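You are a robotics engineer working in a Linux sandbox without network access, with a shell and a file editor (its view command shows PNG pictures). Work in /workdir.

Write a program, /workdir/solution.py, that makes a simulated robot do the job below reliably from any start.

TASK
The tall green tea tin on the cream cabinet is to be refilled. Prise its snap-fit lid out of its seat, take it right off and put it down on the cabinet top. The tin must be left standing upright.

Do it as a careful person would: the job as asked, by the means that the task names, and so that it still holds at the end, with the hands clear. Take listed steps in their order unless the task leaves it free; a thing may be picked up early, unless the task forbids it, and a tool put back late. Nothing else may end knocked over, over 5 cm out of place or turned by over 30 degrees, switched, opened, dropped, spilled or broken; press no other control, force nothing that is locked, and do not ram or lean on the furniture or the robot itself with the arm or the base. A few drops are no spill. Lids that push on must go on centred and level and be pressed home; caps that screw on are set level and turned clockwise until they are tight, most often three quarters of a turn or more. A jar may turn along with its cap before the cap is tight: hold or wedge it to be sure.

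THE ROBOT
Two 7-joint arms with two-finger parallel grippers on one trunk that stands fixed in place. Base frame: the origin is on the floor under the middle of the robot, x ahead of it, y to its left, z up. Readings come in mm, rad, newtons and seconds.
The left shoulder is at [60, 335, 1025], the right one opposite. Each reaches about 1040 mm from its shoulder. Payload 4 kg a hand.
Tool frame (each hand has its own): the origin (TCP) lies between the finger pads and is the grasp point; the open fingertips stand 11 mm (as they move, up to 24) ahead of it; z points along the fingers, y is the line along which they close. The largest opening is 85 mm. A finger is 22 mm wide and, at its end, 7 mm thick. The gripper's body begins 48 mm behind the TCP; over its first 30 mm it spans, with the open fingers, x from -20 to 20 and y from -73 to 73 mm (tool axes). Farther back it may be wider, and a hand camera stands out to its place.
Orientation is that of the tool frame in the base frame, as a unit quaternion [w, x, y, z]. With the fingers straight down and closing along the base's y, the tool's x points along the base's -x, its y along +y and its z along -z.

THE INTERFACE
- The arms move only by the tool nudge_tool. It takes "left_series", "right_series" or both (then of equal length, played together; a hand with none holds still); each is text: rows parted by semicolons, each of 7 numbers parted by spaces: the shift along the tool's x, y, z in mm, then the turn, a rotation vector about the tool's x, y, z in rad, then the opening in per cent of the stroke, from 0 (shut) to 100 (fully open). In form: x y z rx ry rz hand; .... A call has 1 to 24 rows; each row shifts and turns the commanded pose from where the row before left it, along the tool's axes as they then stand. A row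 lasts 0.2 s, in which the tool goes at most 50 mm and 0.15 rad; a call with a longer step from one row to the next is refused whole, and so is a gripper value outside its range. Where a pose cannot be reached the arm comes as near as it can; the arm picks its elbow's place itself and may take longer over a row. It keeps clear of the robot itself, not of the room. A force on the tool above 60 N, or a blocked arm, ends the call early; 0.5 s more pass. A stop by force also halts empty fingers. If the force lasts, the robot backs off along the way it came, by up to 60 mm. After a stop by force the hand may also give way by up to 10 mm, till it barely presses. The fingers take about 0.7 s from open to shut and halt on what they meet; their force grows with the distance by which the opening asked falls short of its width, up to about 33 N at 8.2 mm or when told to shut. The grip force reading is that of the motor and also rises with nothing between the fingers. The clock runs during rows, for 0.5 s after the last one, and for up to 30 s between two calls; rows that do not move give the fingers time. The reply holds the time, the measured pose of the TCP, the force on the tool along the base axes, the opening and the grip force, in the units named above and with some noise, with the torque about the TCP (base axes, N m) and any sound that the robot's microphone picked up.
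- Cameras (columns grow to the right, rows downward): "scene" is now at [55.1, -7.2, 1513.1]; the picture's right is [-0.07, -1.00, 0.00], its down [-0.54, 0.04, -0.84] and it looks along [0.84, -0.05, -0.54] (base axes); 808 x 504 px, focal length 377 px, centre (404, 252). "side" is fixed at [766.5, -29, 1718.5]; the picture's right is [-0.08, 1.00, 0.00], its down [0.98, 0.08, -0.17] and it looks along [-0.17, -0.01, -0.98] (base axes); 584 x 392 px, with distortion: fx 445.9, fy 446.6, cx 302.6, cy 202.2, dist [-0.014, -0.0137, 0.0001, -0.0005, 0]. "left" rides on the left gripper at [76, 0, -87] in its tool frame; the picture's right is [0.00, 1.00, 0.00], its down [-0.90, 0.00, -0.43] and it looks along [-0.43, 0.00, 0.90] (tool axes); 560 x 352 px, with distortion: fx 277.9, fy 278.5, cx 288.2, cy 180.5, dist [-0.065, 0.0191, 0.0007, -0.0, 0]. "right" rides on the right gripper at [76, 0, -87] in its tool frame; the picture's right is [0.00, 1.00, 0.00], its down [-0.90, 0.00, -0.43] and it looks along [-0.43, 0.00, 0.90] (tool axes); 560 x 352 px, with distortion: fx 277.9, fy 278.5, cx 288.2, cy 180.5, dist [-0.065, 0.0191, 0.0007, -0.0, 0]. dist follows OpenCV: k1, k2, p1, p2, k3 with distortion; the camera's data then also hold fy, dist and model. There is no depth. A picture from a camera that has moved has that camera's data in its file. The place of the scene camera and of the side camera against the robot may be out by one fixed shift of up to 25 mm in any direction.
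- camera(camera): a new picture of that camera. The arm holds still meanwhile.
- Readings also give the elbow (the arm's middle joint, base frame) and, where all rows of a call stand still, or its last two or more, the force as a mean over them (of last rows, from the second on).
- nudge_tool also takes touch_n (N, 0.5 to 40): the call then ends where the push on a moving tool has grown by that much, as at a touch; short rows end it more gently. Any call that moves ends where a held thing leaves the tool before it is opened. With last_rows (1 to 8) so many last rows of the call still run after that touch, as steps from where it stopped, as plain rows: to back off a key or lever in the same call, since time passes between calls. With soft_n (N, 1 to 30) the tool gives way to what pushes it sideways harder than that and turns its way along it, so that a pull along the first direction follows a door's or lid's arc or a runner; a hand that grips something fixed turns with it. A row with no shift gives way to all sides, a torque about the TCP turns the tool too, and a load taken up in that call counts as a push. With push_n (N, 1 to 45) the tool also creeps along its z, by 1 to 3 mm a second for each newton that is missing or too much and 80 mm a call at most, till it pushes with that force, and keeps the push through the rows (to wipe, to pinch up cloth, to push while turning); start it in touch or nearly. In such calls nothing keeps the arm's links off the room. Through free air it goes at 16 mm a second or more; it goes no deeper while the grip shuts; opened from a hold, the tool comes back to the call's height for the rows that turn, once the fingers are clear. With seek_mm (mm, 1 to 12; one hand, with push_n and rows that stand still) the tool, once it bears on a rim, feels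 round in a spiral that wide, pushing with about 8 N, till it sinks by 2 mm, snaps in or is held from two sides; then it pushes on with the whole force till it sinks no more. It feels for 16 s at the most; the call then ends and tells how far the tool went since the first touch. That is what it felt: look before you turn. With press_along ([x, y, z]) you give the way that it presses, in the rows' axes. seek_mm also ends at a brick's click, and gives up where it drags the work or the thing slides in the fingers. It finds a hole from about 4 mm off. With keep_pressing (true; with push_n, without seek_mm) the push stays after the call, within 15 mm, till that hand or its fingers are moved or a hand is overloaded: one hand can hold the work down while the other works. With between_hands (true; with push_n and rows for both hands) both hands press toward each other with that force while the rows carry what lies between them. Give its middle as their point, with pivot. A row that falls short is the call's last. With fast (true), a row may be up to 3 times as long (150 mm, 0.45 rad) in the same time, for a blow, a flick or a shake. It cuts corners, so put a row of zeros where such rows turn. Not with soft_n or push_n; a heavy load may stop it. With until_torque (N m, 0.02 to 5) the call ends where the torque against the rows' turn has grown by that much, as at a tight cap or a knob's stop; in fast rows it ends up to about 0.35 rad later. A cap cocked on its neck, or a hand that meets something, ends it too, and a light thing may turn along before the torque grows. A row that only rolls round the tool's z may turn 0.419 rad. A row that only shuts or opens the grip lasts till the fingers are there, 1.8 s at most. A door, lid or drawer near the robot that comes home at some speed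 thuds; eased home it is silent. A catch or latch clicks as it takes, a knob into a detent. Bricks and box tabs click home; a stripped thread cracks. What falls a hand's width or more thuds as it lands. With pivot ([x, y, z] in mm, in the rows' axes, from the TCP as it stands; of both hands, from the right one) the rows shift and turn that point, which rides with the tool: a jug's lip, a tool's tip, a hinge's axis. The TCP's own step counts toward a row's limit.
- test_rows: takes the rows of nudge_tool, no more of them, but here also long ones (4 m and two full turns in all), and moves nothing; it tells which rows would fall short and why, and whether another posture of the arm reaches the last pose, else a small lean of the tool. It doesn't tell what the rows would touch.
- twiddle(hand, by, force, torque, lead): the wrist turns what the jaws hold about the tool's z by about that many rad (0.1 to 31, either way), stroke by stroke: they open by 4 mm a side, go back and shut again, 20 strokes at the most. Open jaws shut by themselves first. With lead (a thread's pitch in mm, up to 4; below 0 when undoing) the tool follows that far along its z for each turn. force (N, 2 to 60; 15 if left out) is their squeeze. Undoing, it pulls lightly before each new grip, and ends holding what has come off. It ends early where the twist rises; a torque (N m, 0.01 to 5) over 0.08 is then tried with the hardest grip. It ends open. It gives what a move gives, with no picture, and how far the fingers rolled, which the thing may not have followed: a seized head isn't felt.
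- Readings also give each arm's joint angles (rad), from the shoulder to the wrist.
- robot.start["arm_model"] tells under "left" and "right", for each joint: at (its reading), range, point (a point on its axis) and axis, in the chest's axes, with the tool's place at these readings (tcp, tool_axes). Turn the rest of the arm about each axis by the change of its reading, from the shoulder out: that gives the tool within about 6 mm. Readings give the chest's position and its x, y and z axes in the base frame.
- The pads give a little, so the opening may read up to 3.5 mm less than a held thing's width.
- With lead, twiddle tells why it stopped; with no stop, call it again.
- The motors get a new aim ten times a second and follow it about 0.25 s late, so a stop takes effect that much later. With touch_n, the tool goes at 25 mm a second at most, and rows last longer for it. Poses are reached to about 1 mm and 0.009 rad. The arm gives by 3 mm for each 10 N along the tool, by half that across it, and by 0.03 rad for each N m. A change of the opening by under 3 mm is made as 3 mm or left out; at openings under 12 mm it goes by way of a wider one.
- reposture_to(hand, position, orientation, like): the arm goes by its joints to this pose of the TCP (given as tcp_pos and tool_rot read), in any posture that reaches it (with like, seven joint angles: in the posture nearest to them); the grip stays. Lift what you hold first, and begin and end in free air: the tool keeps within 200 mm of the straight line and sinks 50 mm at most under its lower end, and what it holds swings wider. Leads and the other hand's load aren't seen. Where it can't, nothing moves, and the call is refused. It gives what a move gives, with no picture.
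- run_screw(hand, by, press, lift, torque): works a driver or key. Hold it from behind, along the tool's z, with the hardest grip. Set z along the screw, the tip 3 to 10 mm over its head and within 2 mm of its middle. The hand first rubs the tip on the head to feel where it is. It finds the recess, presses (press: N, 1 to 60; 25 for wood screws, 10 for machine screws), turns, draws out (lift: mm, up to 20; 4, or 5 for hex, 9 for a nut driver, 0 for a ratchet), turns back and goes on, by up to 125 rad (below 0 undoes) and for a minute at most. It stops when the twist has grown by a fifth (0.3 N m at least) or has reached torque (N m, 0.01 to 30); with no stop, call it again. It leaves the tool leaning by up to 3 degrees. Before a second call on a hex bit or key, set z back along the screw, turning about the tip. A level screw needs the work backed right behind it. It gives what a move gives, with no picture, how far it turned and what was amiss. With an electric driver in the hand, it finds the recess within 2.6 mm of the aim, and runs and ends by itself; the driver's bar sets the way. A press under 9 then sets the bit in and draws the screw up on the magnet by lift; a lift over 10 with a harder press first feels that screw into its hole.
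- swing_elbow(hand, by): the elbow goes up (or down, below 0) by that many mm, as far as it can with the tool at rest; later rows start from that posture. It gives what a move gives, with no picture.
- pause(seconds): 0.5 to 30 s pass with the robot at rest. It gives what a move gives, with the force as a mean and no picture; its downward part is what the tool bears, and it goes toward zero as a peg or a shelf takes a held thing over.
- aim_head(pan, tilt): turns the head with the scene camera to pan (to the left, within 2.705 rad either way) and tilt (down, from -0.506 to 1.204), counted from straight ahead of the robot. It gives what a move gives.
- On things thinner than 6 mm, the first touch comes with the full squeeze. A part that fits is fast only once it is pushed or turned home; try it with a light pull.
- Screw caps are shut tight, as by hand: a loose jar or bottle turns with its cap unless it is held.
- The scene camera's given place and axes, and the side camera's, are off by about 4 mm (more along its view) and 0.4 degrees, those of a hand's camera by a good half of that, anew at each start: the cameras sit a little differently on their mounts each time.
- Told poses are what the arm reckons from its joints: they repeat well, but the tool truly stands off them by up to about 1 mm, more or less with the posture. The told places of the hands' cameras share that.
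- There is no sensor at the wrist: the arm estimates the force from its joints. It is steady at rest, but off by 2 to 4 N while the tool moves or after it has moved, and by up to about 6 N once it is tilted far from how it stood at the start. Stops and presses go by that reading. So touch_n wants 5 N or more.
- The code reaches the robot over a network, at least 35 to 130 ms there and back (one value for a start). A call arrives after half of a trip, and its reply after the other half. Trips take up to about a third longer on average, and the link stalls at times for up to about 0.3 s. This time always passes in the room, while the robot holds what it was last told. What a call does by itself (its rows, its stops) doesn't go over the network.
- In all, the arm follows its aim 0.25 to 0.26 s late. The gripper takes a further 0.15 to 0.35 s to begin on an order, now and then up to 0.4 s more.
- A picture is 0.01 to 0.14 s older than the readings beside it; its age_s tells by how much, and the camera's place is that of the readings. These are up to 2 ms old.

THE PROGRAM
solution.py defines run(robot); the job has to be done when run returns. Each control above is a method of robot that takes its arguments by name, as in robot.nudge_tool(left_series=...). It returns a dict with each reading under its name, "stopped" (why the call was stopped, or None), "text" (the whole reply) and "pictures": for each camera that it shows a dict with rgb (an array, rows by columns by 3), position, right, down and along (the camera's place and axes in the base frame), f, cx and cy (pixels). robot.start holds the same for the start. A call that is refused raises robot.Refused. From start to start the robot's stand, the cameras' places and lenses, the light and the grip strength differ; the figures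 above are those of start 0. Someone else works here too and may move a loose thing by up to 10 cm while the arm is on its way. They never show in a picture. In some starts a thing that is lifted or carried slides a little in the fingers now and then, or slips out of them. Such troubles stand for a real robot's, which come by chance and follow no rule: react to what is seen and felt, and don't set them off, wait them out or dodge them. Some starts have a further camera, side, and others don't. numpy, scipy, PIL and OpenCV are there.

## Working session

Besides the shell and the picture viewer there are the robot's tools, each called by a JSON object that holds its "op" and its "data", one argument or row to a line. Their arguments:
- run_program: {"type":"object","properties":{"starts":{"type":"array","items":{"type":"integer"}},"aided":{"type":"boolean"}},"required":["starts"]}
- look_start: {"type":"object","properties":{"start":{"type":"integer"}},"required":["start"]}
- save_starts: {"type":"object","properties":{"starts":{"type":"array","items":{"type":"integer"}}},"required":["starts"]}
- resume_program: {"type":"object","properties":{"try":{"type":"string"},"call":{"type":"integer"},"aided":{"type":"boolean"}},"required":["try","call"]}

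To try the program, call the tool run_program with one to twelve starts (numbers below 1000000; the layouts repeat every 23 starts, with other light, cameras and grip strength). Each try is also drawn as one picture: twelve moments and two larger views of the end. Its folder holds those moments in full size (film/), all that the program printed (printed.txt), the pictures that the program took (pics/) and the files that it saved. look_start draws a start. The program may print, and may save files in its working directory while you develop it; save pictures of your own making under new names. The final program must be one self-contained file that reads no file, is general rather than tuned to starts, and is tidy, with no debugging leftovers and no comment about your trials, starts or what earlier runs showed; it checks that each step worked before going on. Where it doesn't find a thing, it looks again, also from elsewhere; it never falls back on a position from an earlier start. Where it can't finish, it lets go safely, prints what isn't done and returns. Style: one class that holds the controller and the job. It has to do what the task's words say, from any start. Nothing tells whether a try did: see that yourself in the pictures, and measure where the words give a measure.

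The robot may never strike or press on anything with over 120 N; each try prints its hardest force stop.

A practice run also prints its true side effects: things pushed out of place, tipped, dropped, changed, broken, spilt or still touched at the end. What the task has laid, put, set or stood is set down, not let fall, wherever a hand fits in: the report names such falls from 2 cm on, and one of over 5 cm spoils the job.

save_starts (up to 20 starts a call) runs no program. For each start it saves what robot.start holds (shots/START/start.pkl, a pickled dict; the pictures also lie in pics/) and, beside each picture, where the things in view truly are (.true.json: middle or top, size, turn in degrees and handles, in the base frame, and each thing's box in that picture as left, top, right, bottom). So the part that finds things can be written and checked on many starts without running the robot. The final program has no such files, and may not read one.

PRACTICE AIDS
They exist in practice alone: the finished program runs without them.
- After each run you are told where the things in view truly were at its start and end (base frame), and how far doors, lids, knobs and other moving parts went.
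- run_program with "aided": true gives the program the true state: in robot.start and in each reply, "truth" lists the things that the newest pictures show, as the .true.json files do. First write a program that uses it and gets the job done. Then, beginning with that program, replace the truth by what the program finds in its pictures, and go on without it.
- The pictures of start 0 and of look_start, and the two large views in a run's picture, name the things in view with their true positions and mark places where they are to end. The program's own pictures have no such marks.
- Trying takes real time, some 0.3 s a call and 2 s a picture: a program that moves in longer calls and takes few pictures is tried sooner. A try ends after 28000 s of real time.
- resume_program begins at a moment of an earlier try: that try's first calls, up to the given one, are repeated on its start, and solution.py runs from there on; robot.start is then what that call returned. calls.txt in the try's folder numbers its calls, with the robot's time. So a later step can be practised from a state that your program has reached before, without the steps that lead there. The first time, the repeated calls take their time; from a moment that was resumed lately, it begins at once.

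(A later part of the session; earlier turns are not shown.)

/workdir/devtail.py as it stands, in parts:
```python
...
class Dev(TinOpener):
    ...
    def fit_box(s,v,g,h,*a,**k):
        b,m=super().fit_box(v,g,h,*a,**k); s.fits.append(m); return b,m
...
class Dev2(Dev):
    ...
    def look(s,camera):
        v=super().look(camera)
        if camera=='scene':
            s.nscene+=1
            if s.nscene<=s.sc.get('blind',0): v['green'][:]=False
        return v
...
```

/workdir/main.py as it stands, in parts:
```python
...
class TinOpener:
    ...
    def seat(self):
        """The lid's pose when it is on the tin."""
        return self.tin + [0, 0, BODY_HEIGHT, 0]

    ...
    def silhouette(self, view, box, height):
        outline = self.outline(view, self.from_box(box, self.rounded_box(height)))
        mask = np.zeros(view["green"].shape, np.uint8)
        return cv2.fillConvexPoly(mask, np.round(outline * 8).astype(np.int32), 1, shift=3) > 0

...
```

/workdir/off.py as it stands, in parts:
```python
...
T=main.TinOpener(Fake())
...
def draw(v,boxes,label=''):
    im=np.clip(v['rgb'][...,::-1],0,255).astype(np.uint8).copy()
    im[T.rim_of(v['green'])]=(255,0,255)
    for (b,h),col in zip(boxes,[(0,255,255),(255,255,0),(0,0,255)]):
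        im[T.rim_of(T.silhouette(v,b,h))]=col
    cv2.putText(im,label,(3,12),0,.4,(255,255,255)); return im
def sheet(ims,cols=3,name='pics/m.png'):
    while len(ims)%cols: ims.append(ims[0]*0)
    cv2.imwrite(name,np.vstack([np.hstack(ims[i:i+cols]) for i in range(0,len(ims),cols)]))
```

{"op": "run_program", "data": {
  "starts": [112,113,114,115,116,117,118,119,120,121,122,123],
  "aided": false
}}

```text
start 112: the program ran to its end; ended at 81 s after 47 calls; force stops 0; side effects: none; picture: runs/026_start112/film.png
truly, at the start (base frame, mm): green tea tin middle [890.0, 0.0, 832.0], turned 0.0 degrees
truly, at the end (base frame, mm): green tea tin middle [891.0, 0.0, 832.0], turned 0.0 degrees; green tea tin lid middle [932.0, -179.0, 764.0], turned 0.0 degrees; cream cabinet top drawer key middle [821.0, -98.0, 684.0], turned to -0.0 degrees (shut 0.0, open 90.0)
truly, parts that move: cream cabinet top drawer key turns from 0 (shut) to 90 (open) degrees: -0 at the start, -0 to -0 on the way, -0 at the end; cream cabinet top drawer slides from 0 (shut) to 285 (open) mm: 0 at the start, 0 to 0 on the way, 0 at the end; seal embosser ram slides from -1 (shut) to 31 (open) mm: -1 at the start, -1 to -1 on the way, -1 at the end; seal embosser lever turns from 0 (shut) to 70 (open) degrees: 0 at the start, 0 to 0 on the way, 0 at the end; badge press ram slides from -1 (shut) to 31 (open) mm: -1 at the start, -1 to -1 on the way, -1 at the end; badge press lever turns from 0 (shut) to 70 (open) degrees: 0 at the start, 0 to 0 on the way, 0 at the end; cream cabinet middle drawer slides from 0 (shut) to 285 (open) mm: 0 at the start, 0 to 0 on the way, 0 at the end
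Done: the tin stands open and its lid lies on the cabinet top.

start 113: the program ran to its end; ended at 84 s after 46 calls; force stops 0; side effects: none; picture: runs/026_start113/film.png
truly, at the start (base frame, mm): green tea tin middle [890.0, 0.0, 832.0], turned 0.0 degrees
truly, at the end (base frame, mm): green tea tin middle [892.0, -2.0, 832.0], turned 0.0 degrees; green tea tin lid middle [923.0, -177.0, 764.0], turned 1.0 degrees; cream cabinet top drawer key middle [821.0, -98.0, 684.0], turned to -0.0 degrees (shut 0.0, open 90.0)
truly, parts that move: cream cabinet top drawer key turns from 0 (shut) to 90 (open) degrees: -0 at the start, -0 to -0 on the way, -0 at the end; cream cabinet top drawer slides from 0 (shut) to 285 (open) mm: 0 at the start, 0 to 0 on the way, 0 at the end; seal embosser ram slides from -1 (shut) to 31 (open) mm: -1 at the start, -1 to -1 on the way, -1 at the end; seal embosser lever turns from 0 (shut) to 70 (open) degrees: 0 at the start, 0 to 0 on the way, 0 at the end; badge press ram slides from -1 (shut) to 31 (open) mm: -1 at the start, -1 to -1 on the way, -1 at the end; badge press lever turns from 0 (shut) to 70 (open) degrees: 0 at the start, 0 to 0 on the way, 0 at the end; cream cabinet middle drawer slides from 0 (shut) to 285 (open) mm: 0 at the start, 0 to 0 on the way, 0 at the end
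Done: the tin stands open and its lid lies on the cabinet top.

start 114: the program ran to its end; ended at 107 s after 60 calls; force stops 0; side effects: none; picture: runs/026_start114/film.png
truly, at the start (base frame, mm): green tea tin middle [890.0, 0.0, 832.0], turned 0.0 degrees
truly, at the end (base frame, mm): green tea tin middle [892.0, 1.0, 832.0], turned 0.0 degrees; green tea tin lid middle [895.0, -177.0, 764.0], turned 1.0 degrees; cream cabinet top drawer key middle [821.0, -98.0, 684.0], turned to -0.0 degrees (shut 0.0, open 90.0)
truly, parts that move: cream cabinet top drawer key turns from 0 (shut) to 90 (open) degrees: -0 at the start, -0 to -0 on the way, -0 at the end; cream cabinet top drawer slides from 0 (shut) to 285 (open) mm: 0 at the start, 0 to 0 on the way, 0 at the end; seal embosser ram slides from -1 (shut) to 31 (open) mm: -1 at the start, -1 to -1 on the way, -1 at the end; seal embosser lever turns from 0 (shut) to 70 (open) degrees: 0 at the start, 0 to 0 on the way, 0 at the end; badge press ram slides from -1 (shut) to 31 (open) mm: -1 at the start, -1 to -1 on the way, -1 at the end; cream cabinet middle drawer slides from 0 (shut) to 285 (open) mm: 0 at the start, 0 to 0 on the way, 0 at the end
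The lid is on the tin; taking it again.
Done: the tin stands open and its lid lies on the cabinet top.

start 115: the program ran to its end; ended at 84 s after 46 calls; force stops 0; side effects: none; picture: runs/026_start115/film.png
truly, at the start (base frame, mm): green tea tin middle [840.0, 0.0, 832.0], turned 0.0 degrees
truly, at the end (base frame, mm): green tea tin middle [842.0, 3.0, 832.0], turned 0.0 degrees; green tea tin lid middle [877.0, -176.0, 764.0], turned 0.0 degrees; cream cabinet top drawer key middle [771.0, -98.0, 684.0], turned to -0.0 degrees (shut 0.0, open 90.0)
truly, parts that move: cream cabinet top drawer key turns from 0 (shut) to 90 (open) degrees: -0 at the start, -0 to -0 on the way, -0 at the end; cream cabinet top drawer slides from 0 (shut) to 285 (open) mm: 0 at the start, 0 to 0 on the way, 0 at the end; seal embosser ram slides from -1 (shut) to 31 (open) mm: -1 at the start, -1 to -1 on the way, -1 at the end; seal embosser lever turns from 0 (shut) to 70 (open) degrees: 0 at the start, 0 to 0 on the way, 0 at the end; badge press ram slides from -1 (shut) to 31 (open) mm: -1 at the start, -1 to -1 on the way, -1 at the end; cream cabinet middle drawer slides from 0 (shut) to 285 (open) mm: 0 at the start, 0 to 0 on the way, 0 at the end
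Done: the tin stands open and its lid lies on the cabinet top.

start 116: the program ran to its end; ended at 86 s after 46 calls; force stops 0; side effects: none; picture: runs/026_start116/film.png
truly, at the start (base frame, mm): green tea tin middle [890.0, -50.0, 832.0], turned 0.0 degrees
truly, at the end (base frame, mm): green tea tin middle [891.0, -49.0, 832.0], turned 1.0 degrees; green tea tin lid middle [929.0, -227.0, 764.0], turned 1.0 degrees; cream cabinet top drawer key middle [821.0, -148.0, 684.0], turned to -0.0 degrees (shut 0.0, open 90.0)
truly, parts that move: cream cabinet top drawer key turns from 0 (shut) to 90 (open) degrees: -0 at the start, -0 to -0 on the way, -0 at the end; cream cabinet top drawer slides from 0 (shut) to 285 (open) mm: 0 at the start, 0 to 0 on the way, 0 at the end; seal embosser ram slides from -1 (shut) to 31 (open) mm: -1 at the start, -1 to -1 on the way, -1 at the end; seal embosser lever turns from 0 (shut) to 70 (open) degrees: 0 at the start, 0 to 0 on the way, 0 at the end; badge press ram slides from -1 (shut) to 31 (open) mm: -1 at the start, -1 to -1 on the way, -1 at the end; cream cabinet middle drawer slides from 0 (shut) to 285 (open) mm: 0 at the start, 0 to 0 on the way, 0 at the end
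Done: the tin stands open and its lid lies on the cabinet top.

start 117: the program ran to its end; ended at 84 s after 46 calls; force stops 0; side effects: none; picture: runs/026_start117/film.png
truly, at the start (base frame, mm): green tea tin middle [890.0, 0.0, 832.0], turned 0.0 degrees
truly, at the end (base frame, mm): green tea tin middle [891.0, -1.0, 832.0], turned 1.0 degrees; green tea tin lid middle [926.0, -177.0, 764.0], turned 1.0 degrees; cream cabinet top drawer key middle [821.0, -98.0, 684.0], turned to -0.0 degrees (shut 0.0, open 90.0)
truly, parts that move: cream cabinet top drawer key turns from 0 (shut) to 90 (open) degrees: -0 at the start, -0 to -0 on the way, -0 at the end; cream cabinet top drawer slides from 0 (shut) to 285 (open) mm: 0 at the start, 0 to 0 on the way, 0 at the end; seal embosser ram slides from -1 (shut) to 31 (open) mm: -1 at the start, -1 to -1 on the way, -1 at the end; seal embosser lever turns from 0 (shut) to 70 (open) degrees: 0 at the start, 0 to 0 on the way, 0 at the end; badge press ram slides from -1 (shut) to 31 (open) mm: -1 at the start, -1 to -1 on the way, -1 at the end; badge press lever turns from 0 (shut) to 70 (open) degrees: 0 at the start, 0 to 0 on the way, 0 at the end; cream cabinet middle drawer slides from 0 (shut) to 285 (open) mm: 0 at the start, 0 to 0 on the way, 0 at the end
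Done: the tin stands open and its lid lies on the cabinet top.

start 118: the program ran to its end; ended at 85 s after 47 calls; force stops 0; side effects: none; picture: runs/026_start118/film.png
truly, at the start (base frame, mm): green tea tin middle [840.0, 0.0, 832.0], turned 0.0 degrees
truly, at the end (base frame, mm): green tea tin middle [842.0, -2.0, 832.0], turned 0.0 degrees; green tea tin lid middle [880.0, -180.0, 764.0], turned 1.0 degrees; cream cabinet top drawer key middle [771.0, -98.0, 684.0], turned to -0.0 degrees (shut 0.0, open 90.0)
truly, parts that move: cream cabinet top drawer key turns from 0 (shut) to 90 (open) degrees: -0 at the start, -0 to -0 on the way, -0 at the end; cream cabinet top drawer slides from 0 (shut) to 285 (open) mm: 0 at the start, 0 to 0 on the way, 0 at the end; seal embosser ram slides from -1 (shut) to 31 (open) mm: -1 at the start, -1 to -1 on the way, -1 at the end; seal embosser lever turns from 0 (shut) to 70 (open) degrees: 0 at the start, 0 to 0 on the way, 0 at the end; badge press ram slides from -1 (shut) to 31 (open) mm: -1 at the start, -1 to -1 on the way, -1 at the end; cream cabinet middle drawer slides from 0 (shut) to 285 (open) mm: 0 at the start, 0 to 0 on the way, 0 at the end
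Done: the tin stands open and its lid lies on the cabinet top.

start 119: the program ran to its end; ended at 109 s after 66 calls; force stops 0; side effects: none; picture: runs/026_start119/film.png
truly, at the start (base frame, mm): green tea tin middle [890.0, -50.0, 832.0], turned 0.0 degrees
truly, at the end (base frame, mm): green tea tin middle [891.0, -48.0, 832.0], turned 1.0 degrees; green tea tin lid middle [928.0, -227.0, 764.0], turned 2.0 degrees; cream cabinet top drawer key middle [821.0, -148.0, 684.0], turned to -0.0 degrees (shut 0.0, open 90.0)
truly, parts that move: cream cabinet top drawer key turns from 0 (shut) to 90 (open) degrees: -0 at the start, -0 to -0 on the way, -0 at the end; cream cabinet top drawer slides from 0 (shut) to 285 (open) mm: 0 at the start, 0 to 0 on the way, 0 at the end; seal embosser ram slides from -1 (shut) to 31 (open) mm: -1 at the start, -1 to -1 on the way, -1 at the end; seal embosser lever turns from 0 (shut) to 70 (open) degrees: 0 at the start, 0 to 0 on the way, 0 at the end; badge press ram slides from -1 (shut) to 31 (open) mm: -1 at the start, -1 to -1 on the way, -1 at the end; badge press lever turns from 0 (shut) to 70 (open) degrees: 0 at the start, 0 to 0 on the way, 0 at the end; cream cabinet middle drawer slides from 0 (shut) to 285 (open) mm: 0 at the start, 0 to 0 on the way, 0 at the end
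The lid slipped out of the fingers.
Done: the tin stands open and its lid lies on the cabinet top.

start 120: the program ran to its end; ended at 90 s after 47 calls; force stops 0; side effects: none; picture: runs/026_start120/film.png
truly, at the start (base frame, mm): green tea tin middle [890.0, 0.0, 832.0], turned 0.0 degrees
truly, at the end (base frame, mm): green tea tin middle [891.0, 1.0, 832.0], turned 0.0 degrees; green tea tin lid middle [900.0, -178.0, 764.0], turned 0.0 degrees; cream cabinet top drawer key middle [821.0, -98.0, 684.0], turned to -0.0 degrees (shut 0.0, open 90.0)
truly, parts that move: cream cabinet top drawer key turns from 0 (shut) to 90 (open) degrees: -0 at the start, -0 to -0 on the way, -0 at the end; cream cabinet top drawer slides from 0 (shut) to 285 (open) mm: 0 at the start, 0 to 0 on the way, 0 at the end; seal embosser ram slides from -1 (shut) to 31 (open) mm: -1 at the start, -1 to -1 on the way, -1 at the end; seal embosser lever turns from 0 (shut) to 70 (open) degrees: 0 at the start, 0 to 0 on the way, 0 at the end; badge press ram slides from -1 (shut) to 31 (open) mm: -1 at the start, -1 to -1 on the way, -1 at the end; badge press lever turns from 0 (shut) to 70 (open) degrees: 0 at the start, 0 to 0 on the way, 0 at the end; cream cabinet middle drawer slides from 0 (shut) to 285 (open) mm: 0 at the start, 0 to 0 on the way, 0 at the end
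Done: the tin stands open and its lid lies on the cabinet top.

start 121: the program ran to its end; ended at 85 s after 47 calls; force stops 0; side effects: none; picture: runs/026_start121/film.png
truly, at the start (base frame, mm): green tea tin middle [840.0, 0.0, 832.0], turned 0.0 degrees
truly, at the end (base frame, mm): green tea tin middle [842.0, -2.0, 832.0], turned 0.0 degrees; green tea tin lid middle [875.0, -181.0, 764.0], turned 0.0 degrees; cream cabinet top drawer key middle [771.0, -98.0, 684.0], turned to -0.0 degrees (shut 0.0, open 90.0)
truly, parts that move: cream cabinet top drawer key turns from 0 (shut) to 90 (open) degrees: -0 at the start, -0 to -0 on the way, -0 at the end; cream cabinet top drawer slides from 0 (shut) to 285 (open) mm: 0 at the start, 0 to 0 on the way, 0 at the end; seal embosser ram slides from -1 (shut) to 31 (open) mm: -1 at the start, -1 to -1 on the way, -1 at the end; seal embosser lever turns from 0 (shut) to 70 (open) degrees: 0 at the start, 0 to 0 on the way, 0 at the end; badge press ram slides from -1 (shut) to 31 (open) mm: -1 at the start, -1 to -1 on the way, -1 at the end; badge press lever turns from 0 (shut) to 70 (open) degrees: 0 at the start, 0 to 0 on the way, 0 at the end; cream cabinet middle drawer slides from 0 (shut) to 285 (open) mm: 0 at the start, 0 to 0 on the way, 0 at the end
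Done: the tin stands open and its lid lies on the cabinet top.

start 122: the program ran to its end; ended at 81 s after 47 calls; force stops 0; side effects: none; picture: runs/026_start122/film.png
truly, at the start (base frame, mm): green tea tin middle [890.0, -50.0, 832.0], turned 0.0 degrees
truly, at the end (base frame, mm): green tea tin middle [891.0, -49.0, 832.0], turned 0.0 degrees; green tea tin lid middle [928.0, -228.0, 764.0], turned 1.0 degrees; cream cabinet top drawer key middle [821.0, -148.0, 684.0], turned to -0.0 degrees (shut 0.0, open 90.0)
truly, parts that move: cream cabinet top drawer key turns from 0 (shut) to 90 (open) degrees: -0 at the start, -0 to -0 on the way, -0 at the end; cream cabinet top drawer slides from 0 (shut) to 285 (open) mm: 0 at the start, 0 to 0 on the way, 0 at the end; seal embosser ram slides from -1 (shut) to 31 (open) mm: -1 at the start, -1 to -1 on the way, -1 at the end; seal embosser lever turns from 0 (shut) to 70 (open) degrees: 0 at the start, 0 to 0 on the way, 0 at the end; badge press ram slides from -1 (shut) to 31 (open) mm: -1 at the start, -1 to -1 on the way, -1 at the end; badge press lever turns from 0 (shut) to 70 (open) degrees: 0 at the start, 0 to 0 on the way, 0 at the end; cream cabinet middle drawer slides from 0 (shut) to 285 (open) mm: 0 at the start, 0 to 0 on the way, 0 at the end
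Done: the tin stands open and its lid lies on the cabinet top.

start 123: the program ran to its end; ended at 111 s after 66 calls; force stops 0; side effects: none; picture: runs/026_start123/film.png
truly, at the start (base frame, mm): green tea tin middle [890.0, 0.0, 832.0], turned 0.0 degrees
truly, at the end (base frame, mm): green tea tin middle [892.0, -2.0, 832.0], turned 0.0 degrees; green tea tin lid middle [893.0, -181.0, 764.0], turned 0.0 degrees; cream cabinet top drawer key middle [821.0, -98.0, 684.0], turned to -0.0 degrees (shut 0.0, open 90.0)
truly, parts that move: cream cabinet top drawer key turns from 0 (shut) to 90 (open) degrees: -0 at the start, -0 to -0 on the way, -0 at the end; cream cabinet top drawer slides from 0 (shut) to 285 (open) mm: 0 at the start, 0 to 0 on the way, 0 at the end; seal embosser ram slides from -1 (shut) to 31 (open) mm: -1 at the start, -1 to -1 on the way, -1 at the end; seal embosser lever turns from 0 (shut) to 70 (open) degrees: 0 at the start, 0 to 0 on the way, 0 at the end; badge press ram slides from -1 (shut) to 31 (open) mm: -1 at the start, -1 to -1 on the way, -1 at the end; badge press lever turns from 0 (shut) to 70 (open) degrees: 0 at the start, 0 to 0 on the way, 0 at the end; cream cabinet middle drawer slides from 0 (shut) to 285 (open) mm: 0 at the start, 0 to 0 on the way, 0 at the end
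The lid slipped out of the fingers.
Done: the tin stands open and its lid lies on the cabinet top.
```

```bash
cd /workdir && md5sum solution.py && cat > ends.py <<'E'
import sys,glob,cv2,numpy as np
ims=[]
for d in sorted(glob.glob(sys.argv[1])):
    im=cv2.resize(cv2.imread(d+'/film.png')[600:,640:],(400,250),interpolation=cv2.INTER_AREA)
    cv2.putText(im,d[5:],(4,240),0,.5,(255,255,255),1); ims.append(im)
while len(ims)%4: ims.append(ims[0]*0)
cv2.imwrite('pics/ends.png',np.vstack([np.hstack(ims[i:i+4]) for i in range(0,len(ims),4)]))
E
python3 ends.py 'runs/025_*'
```

```text
e3be1001267300b27c7766a4d8a869f8  solution.py
```

View /workdir/pics/ends.png

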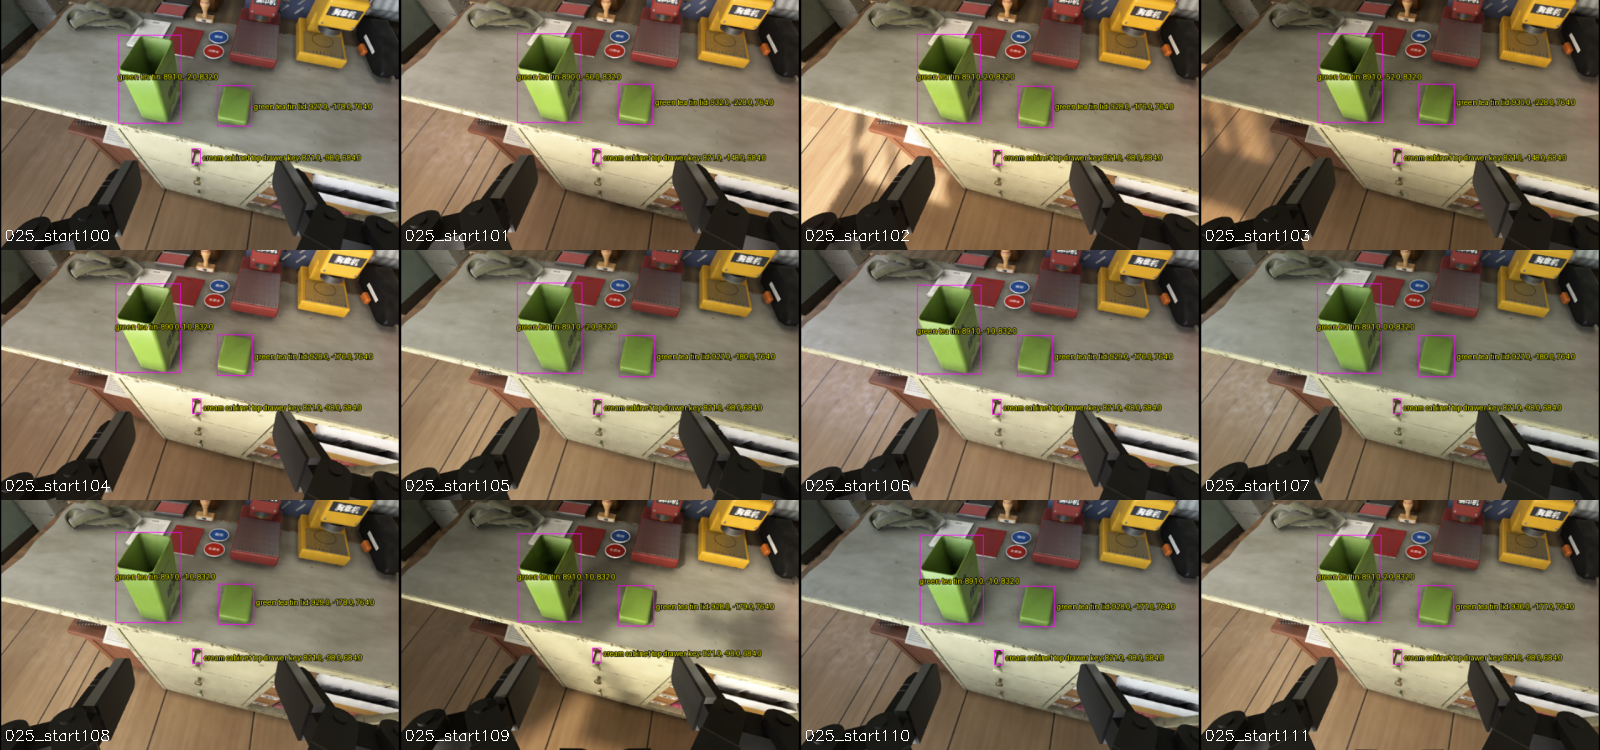

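```bash
cd /workdir && python3 ends.py 'runs/026_*'; for s in 114 119 123; do echo "== $s"; cut -c1-170 runs/026_start$s/calls.txt | sed -n '22,38p'; done; ls runs/026_start114/pics | grep png
```

```text
== 114
22 47.3 s nudge_tool
23 49.1 s nudge_tool
24 50.3 s nudge_tool
25 52.1 s nudge_tool
26 53.1 s nudge_tool
27 53.9 s nudge_tool
28 54.7 s nudge_tool
29 55.9 s nudge_tool
30 57.1 s nudge_tool
31 58.5 s nudge_tool
32 61.8 s nudge_tool
33 64.6 s nudge_tool
34 64.7 s camera
35 67.2 s nudge_tool
36 69.2 s nudge_tool
37 70.2 s nudge_tool
38 72.1 s nudge_tool
== 119
22 47.0 s nudge_tool
23 48.8 s nudge_tool
24 49.8 s nudge_tool
25 51.8 s nudge_tool
26 52.6 s nudge_tool
27 53.4 s nudge_tool
28 54.5 s nudge_tool
29 55.6 s nudge_tool
30 57.8 s nudge_tool
31 59.6 s nudge_tool
32 61.2 s pause
33 63.1 s nudge_tool
34 64.9 s nudge_tool
35 67.6 s nudge_tool
36 69.9 s nudge_tool
37 70.0 s camera
38 71.1 s nudge_tool
== 123
22 47.5 s nudge_tool
23 49.3 s nudge_tool
24 50.1 s nudge_tool
25 51.9 s nudge_tool
26 52.9 s nudge_tool
27 53.7 s nudge_tool
28 55.3 s nudge_tool
29 56.9 s nudge_tool
30 58.0 s nudge_tool
31 61.0 s nudge_tool
32 62.7 s pause
33 65.2 s nudge_tool
34 66.2 s nudge_tool
35 68.6 s nudge_tool
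36 70.8 s nudge_tool
37 70.9 s camera
38 72.0 s nudge_tool
000_left.png
000_right.png
000_scene.png
000_side.png
001_scene.png
006_right.png
007_left.png
008_right.png
012_right.png
013_left.png
015_right.png
016_left.png
020_right.png
042_right.png
073_right.png
074_left.png
075_right.png
```

View /workdir/pics/ends.png

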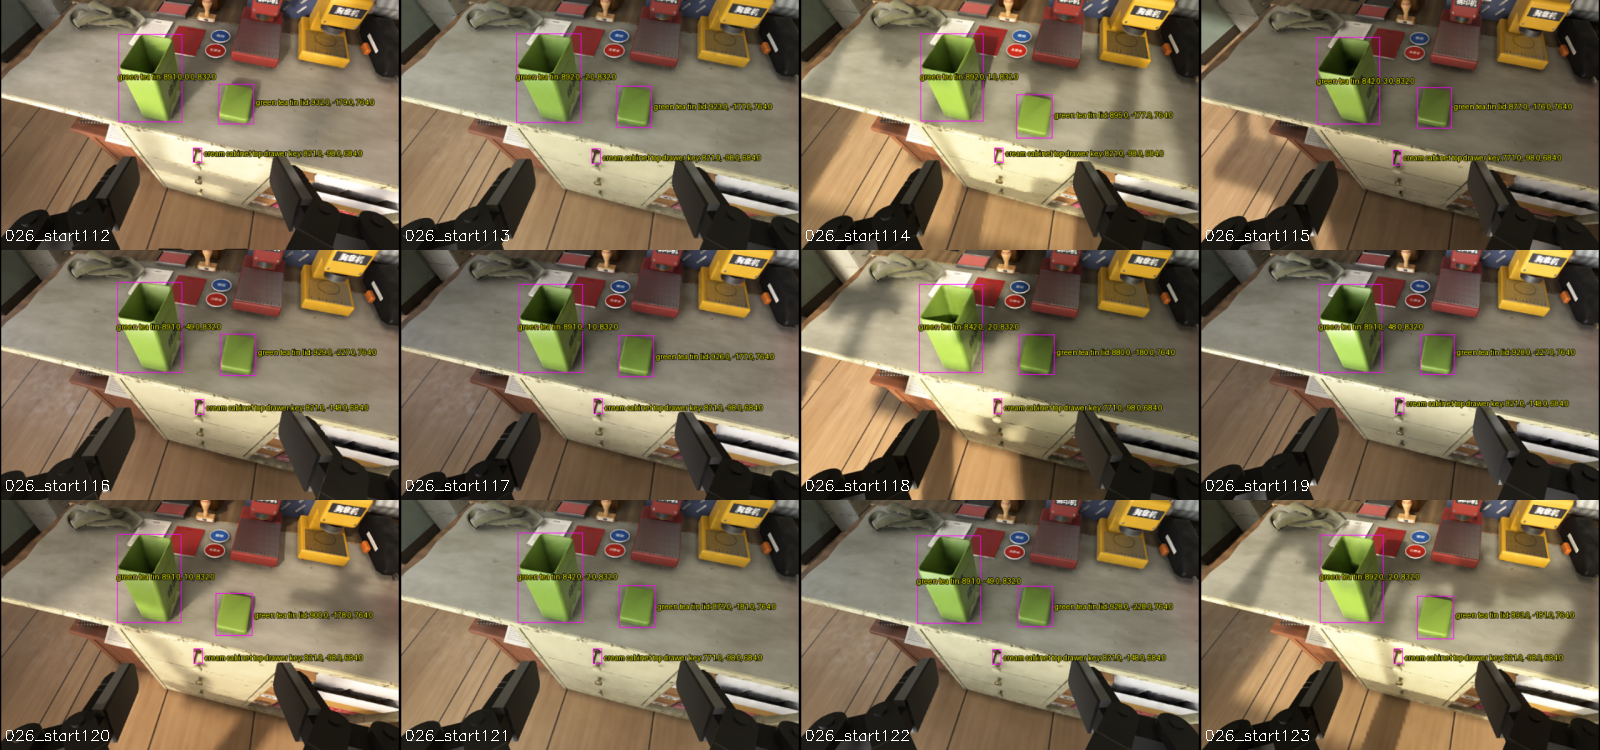

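```bash
cd /workdir && cat > t13.py <<'E'
from off import *
rows=[]
for d in sorted(glob.glob('runs/02[56]_*')):
    fs=sorted(glob.glob(d+'/pics/0[2-9]*_right.png')); 
    v=T.look(fs[0]); p=v['position']
    tin,m=T.fit_box(v,[840 if p[0]<740 else 890,p[1],755,0],173.)
    if m<.6: tin,m=T.fit_box(v,[890 if p[0]<740 else 840,p[1],755,0],173.)
    T.tin=tin
    for k,f in enumerate(fs[:2]):
        v=T.look(f)
        if abs(v['position'][1]-tin[1])>40: continue
        lid,m=T.fit_box(v,T.seat(),18.)
        px=v['rgb'][T.silhouette(v,lid,18.),1]; dim,br=np.percentile(px,(20,80))
        rows.append((round(dim/br,2),round(m,2),k,f,lid))
rows.sort(key=lambda r:r[0])
for r in rows: print(*r[:4])
sheet([draw(T.look(r[3]),[(r[4],18.)],f'{r[3][5:]} {r[0]:.2f} m{r[1]}') for r in rows[:6]])
E
python3 t13.py
```

```text
0.21 0.0 1 runs/026_start119/pics/047_right.png
0.22 0.19 1 runs/026_start123/pics/046_right.png
0.67 0.99 0 runs/026_start118/pics/020_right.png
0.67 0.99 0 runs/026_start123/pics/020_right.png
0.74 0.99 0 runs/025_start109/pics/020_right.png
0.76 0.99 0 runs/026_start112/pics/020_right.png
0.78 0.99 0 runs/026_start120/pics/020_right.png
0.8 0.98 0 runs/026_start117/pics/020_right.png
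0.81 0.95 0 runs/026_start114/pics/020_right.png
0.81 0.97 0 runs/026_start115/pics/020_right.png
0.81 1.0 0 runs/026_start119/pics/020_right.png
0.82 0.99 0 runs/025_start100/pics/020_right.png
0.83 1.0 0 runs/025_start101/pics/020_right.png
0.83 0.99 0 runs/025_start104/pics/020_right.png
0.83 0.99 1 runs/026_start114/pics/042_right.png
0.84 1.0 0 runs/025_start102/pics/020_right.png
0.84 0.99 0 runs/025_start103/pics/020_right.png
0.84 1.0 0 runs/026_start122/pics/020_right.png
0.85 1.0 0 runs/026_start116/pics/020_right.png
0.86 0.99 0 runs/025_start105/pics/020_right.png
0.86 1.0 0 runs/025_start107/pics/020_right.png
0.86 0.99 0 runs/025_start108/pics/020_right.png
0.86 1.0 0 runs/025_start110/pics/020_right.png
0.86 0.99 0 runs/025_start111/pics/020_right.png
0.86 1.0 0 runs/026_start113/pics/020_right.png
0.86 1.0 0 runs/026_start121/pics/020_right.png
0.87 0.98 0 runs/025_start106/pics/020_right.png
```

View /workdir/pics/m.png

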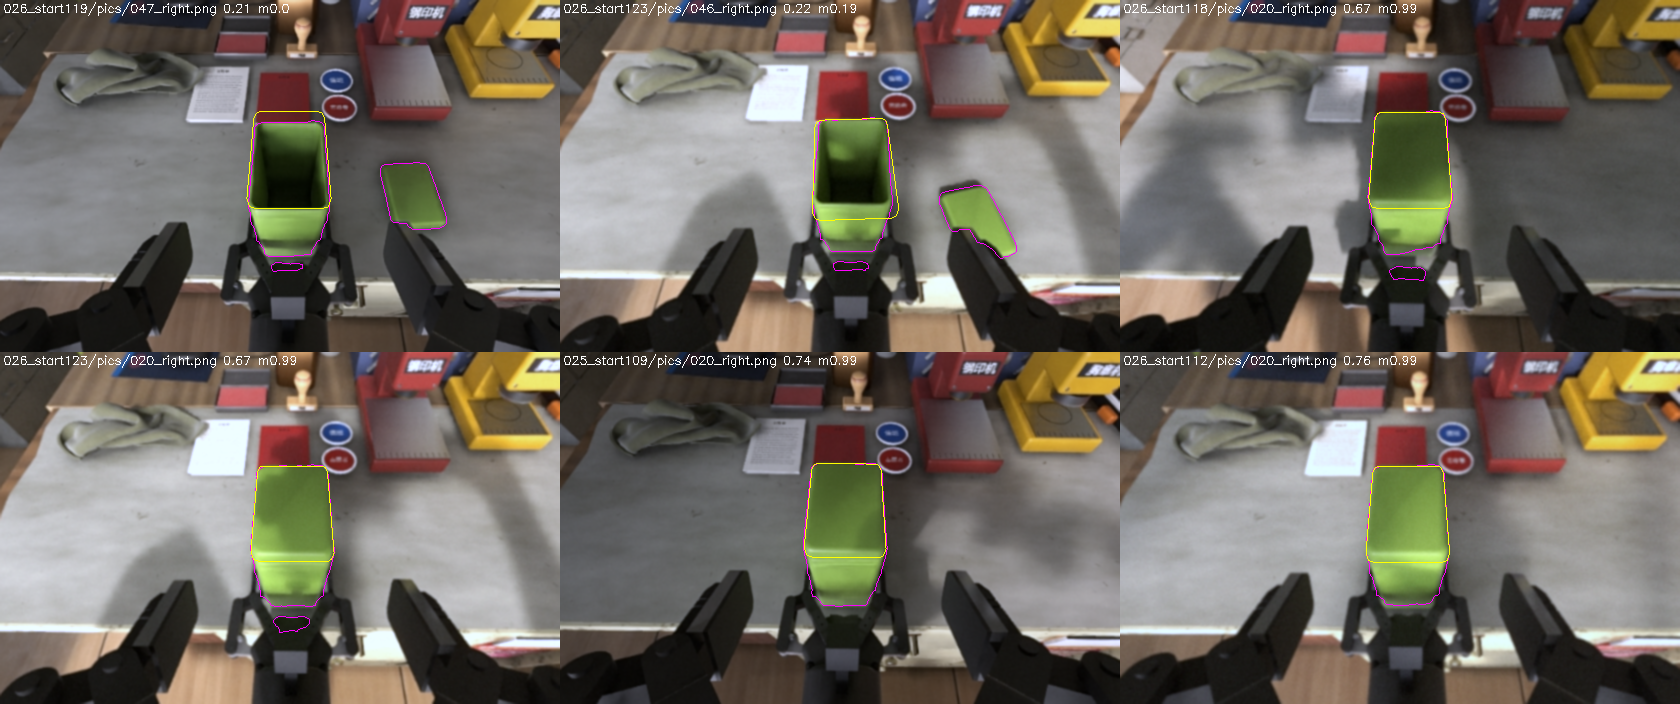

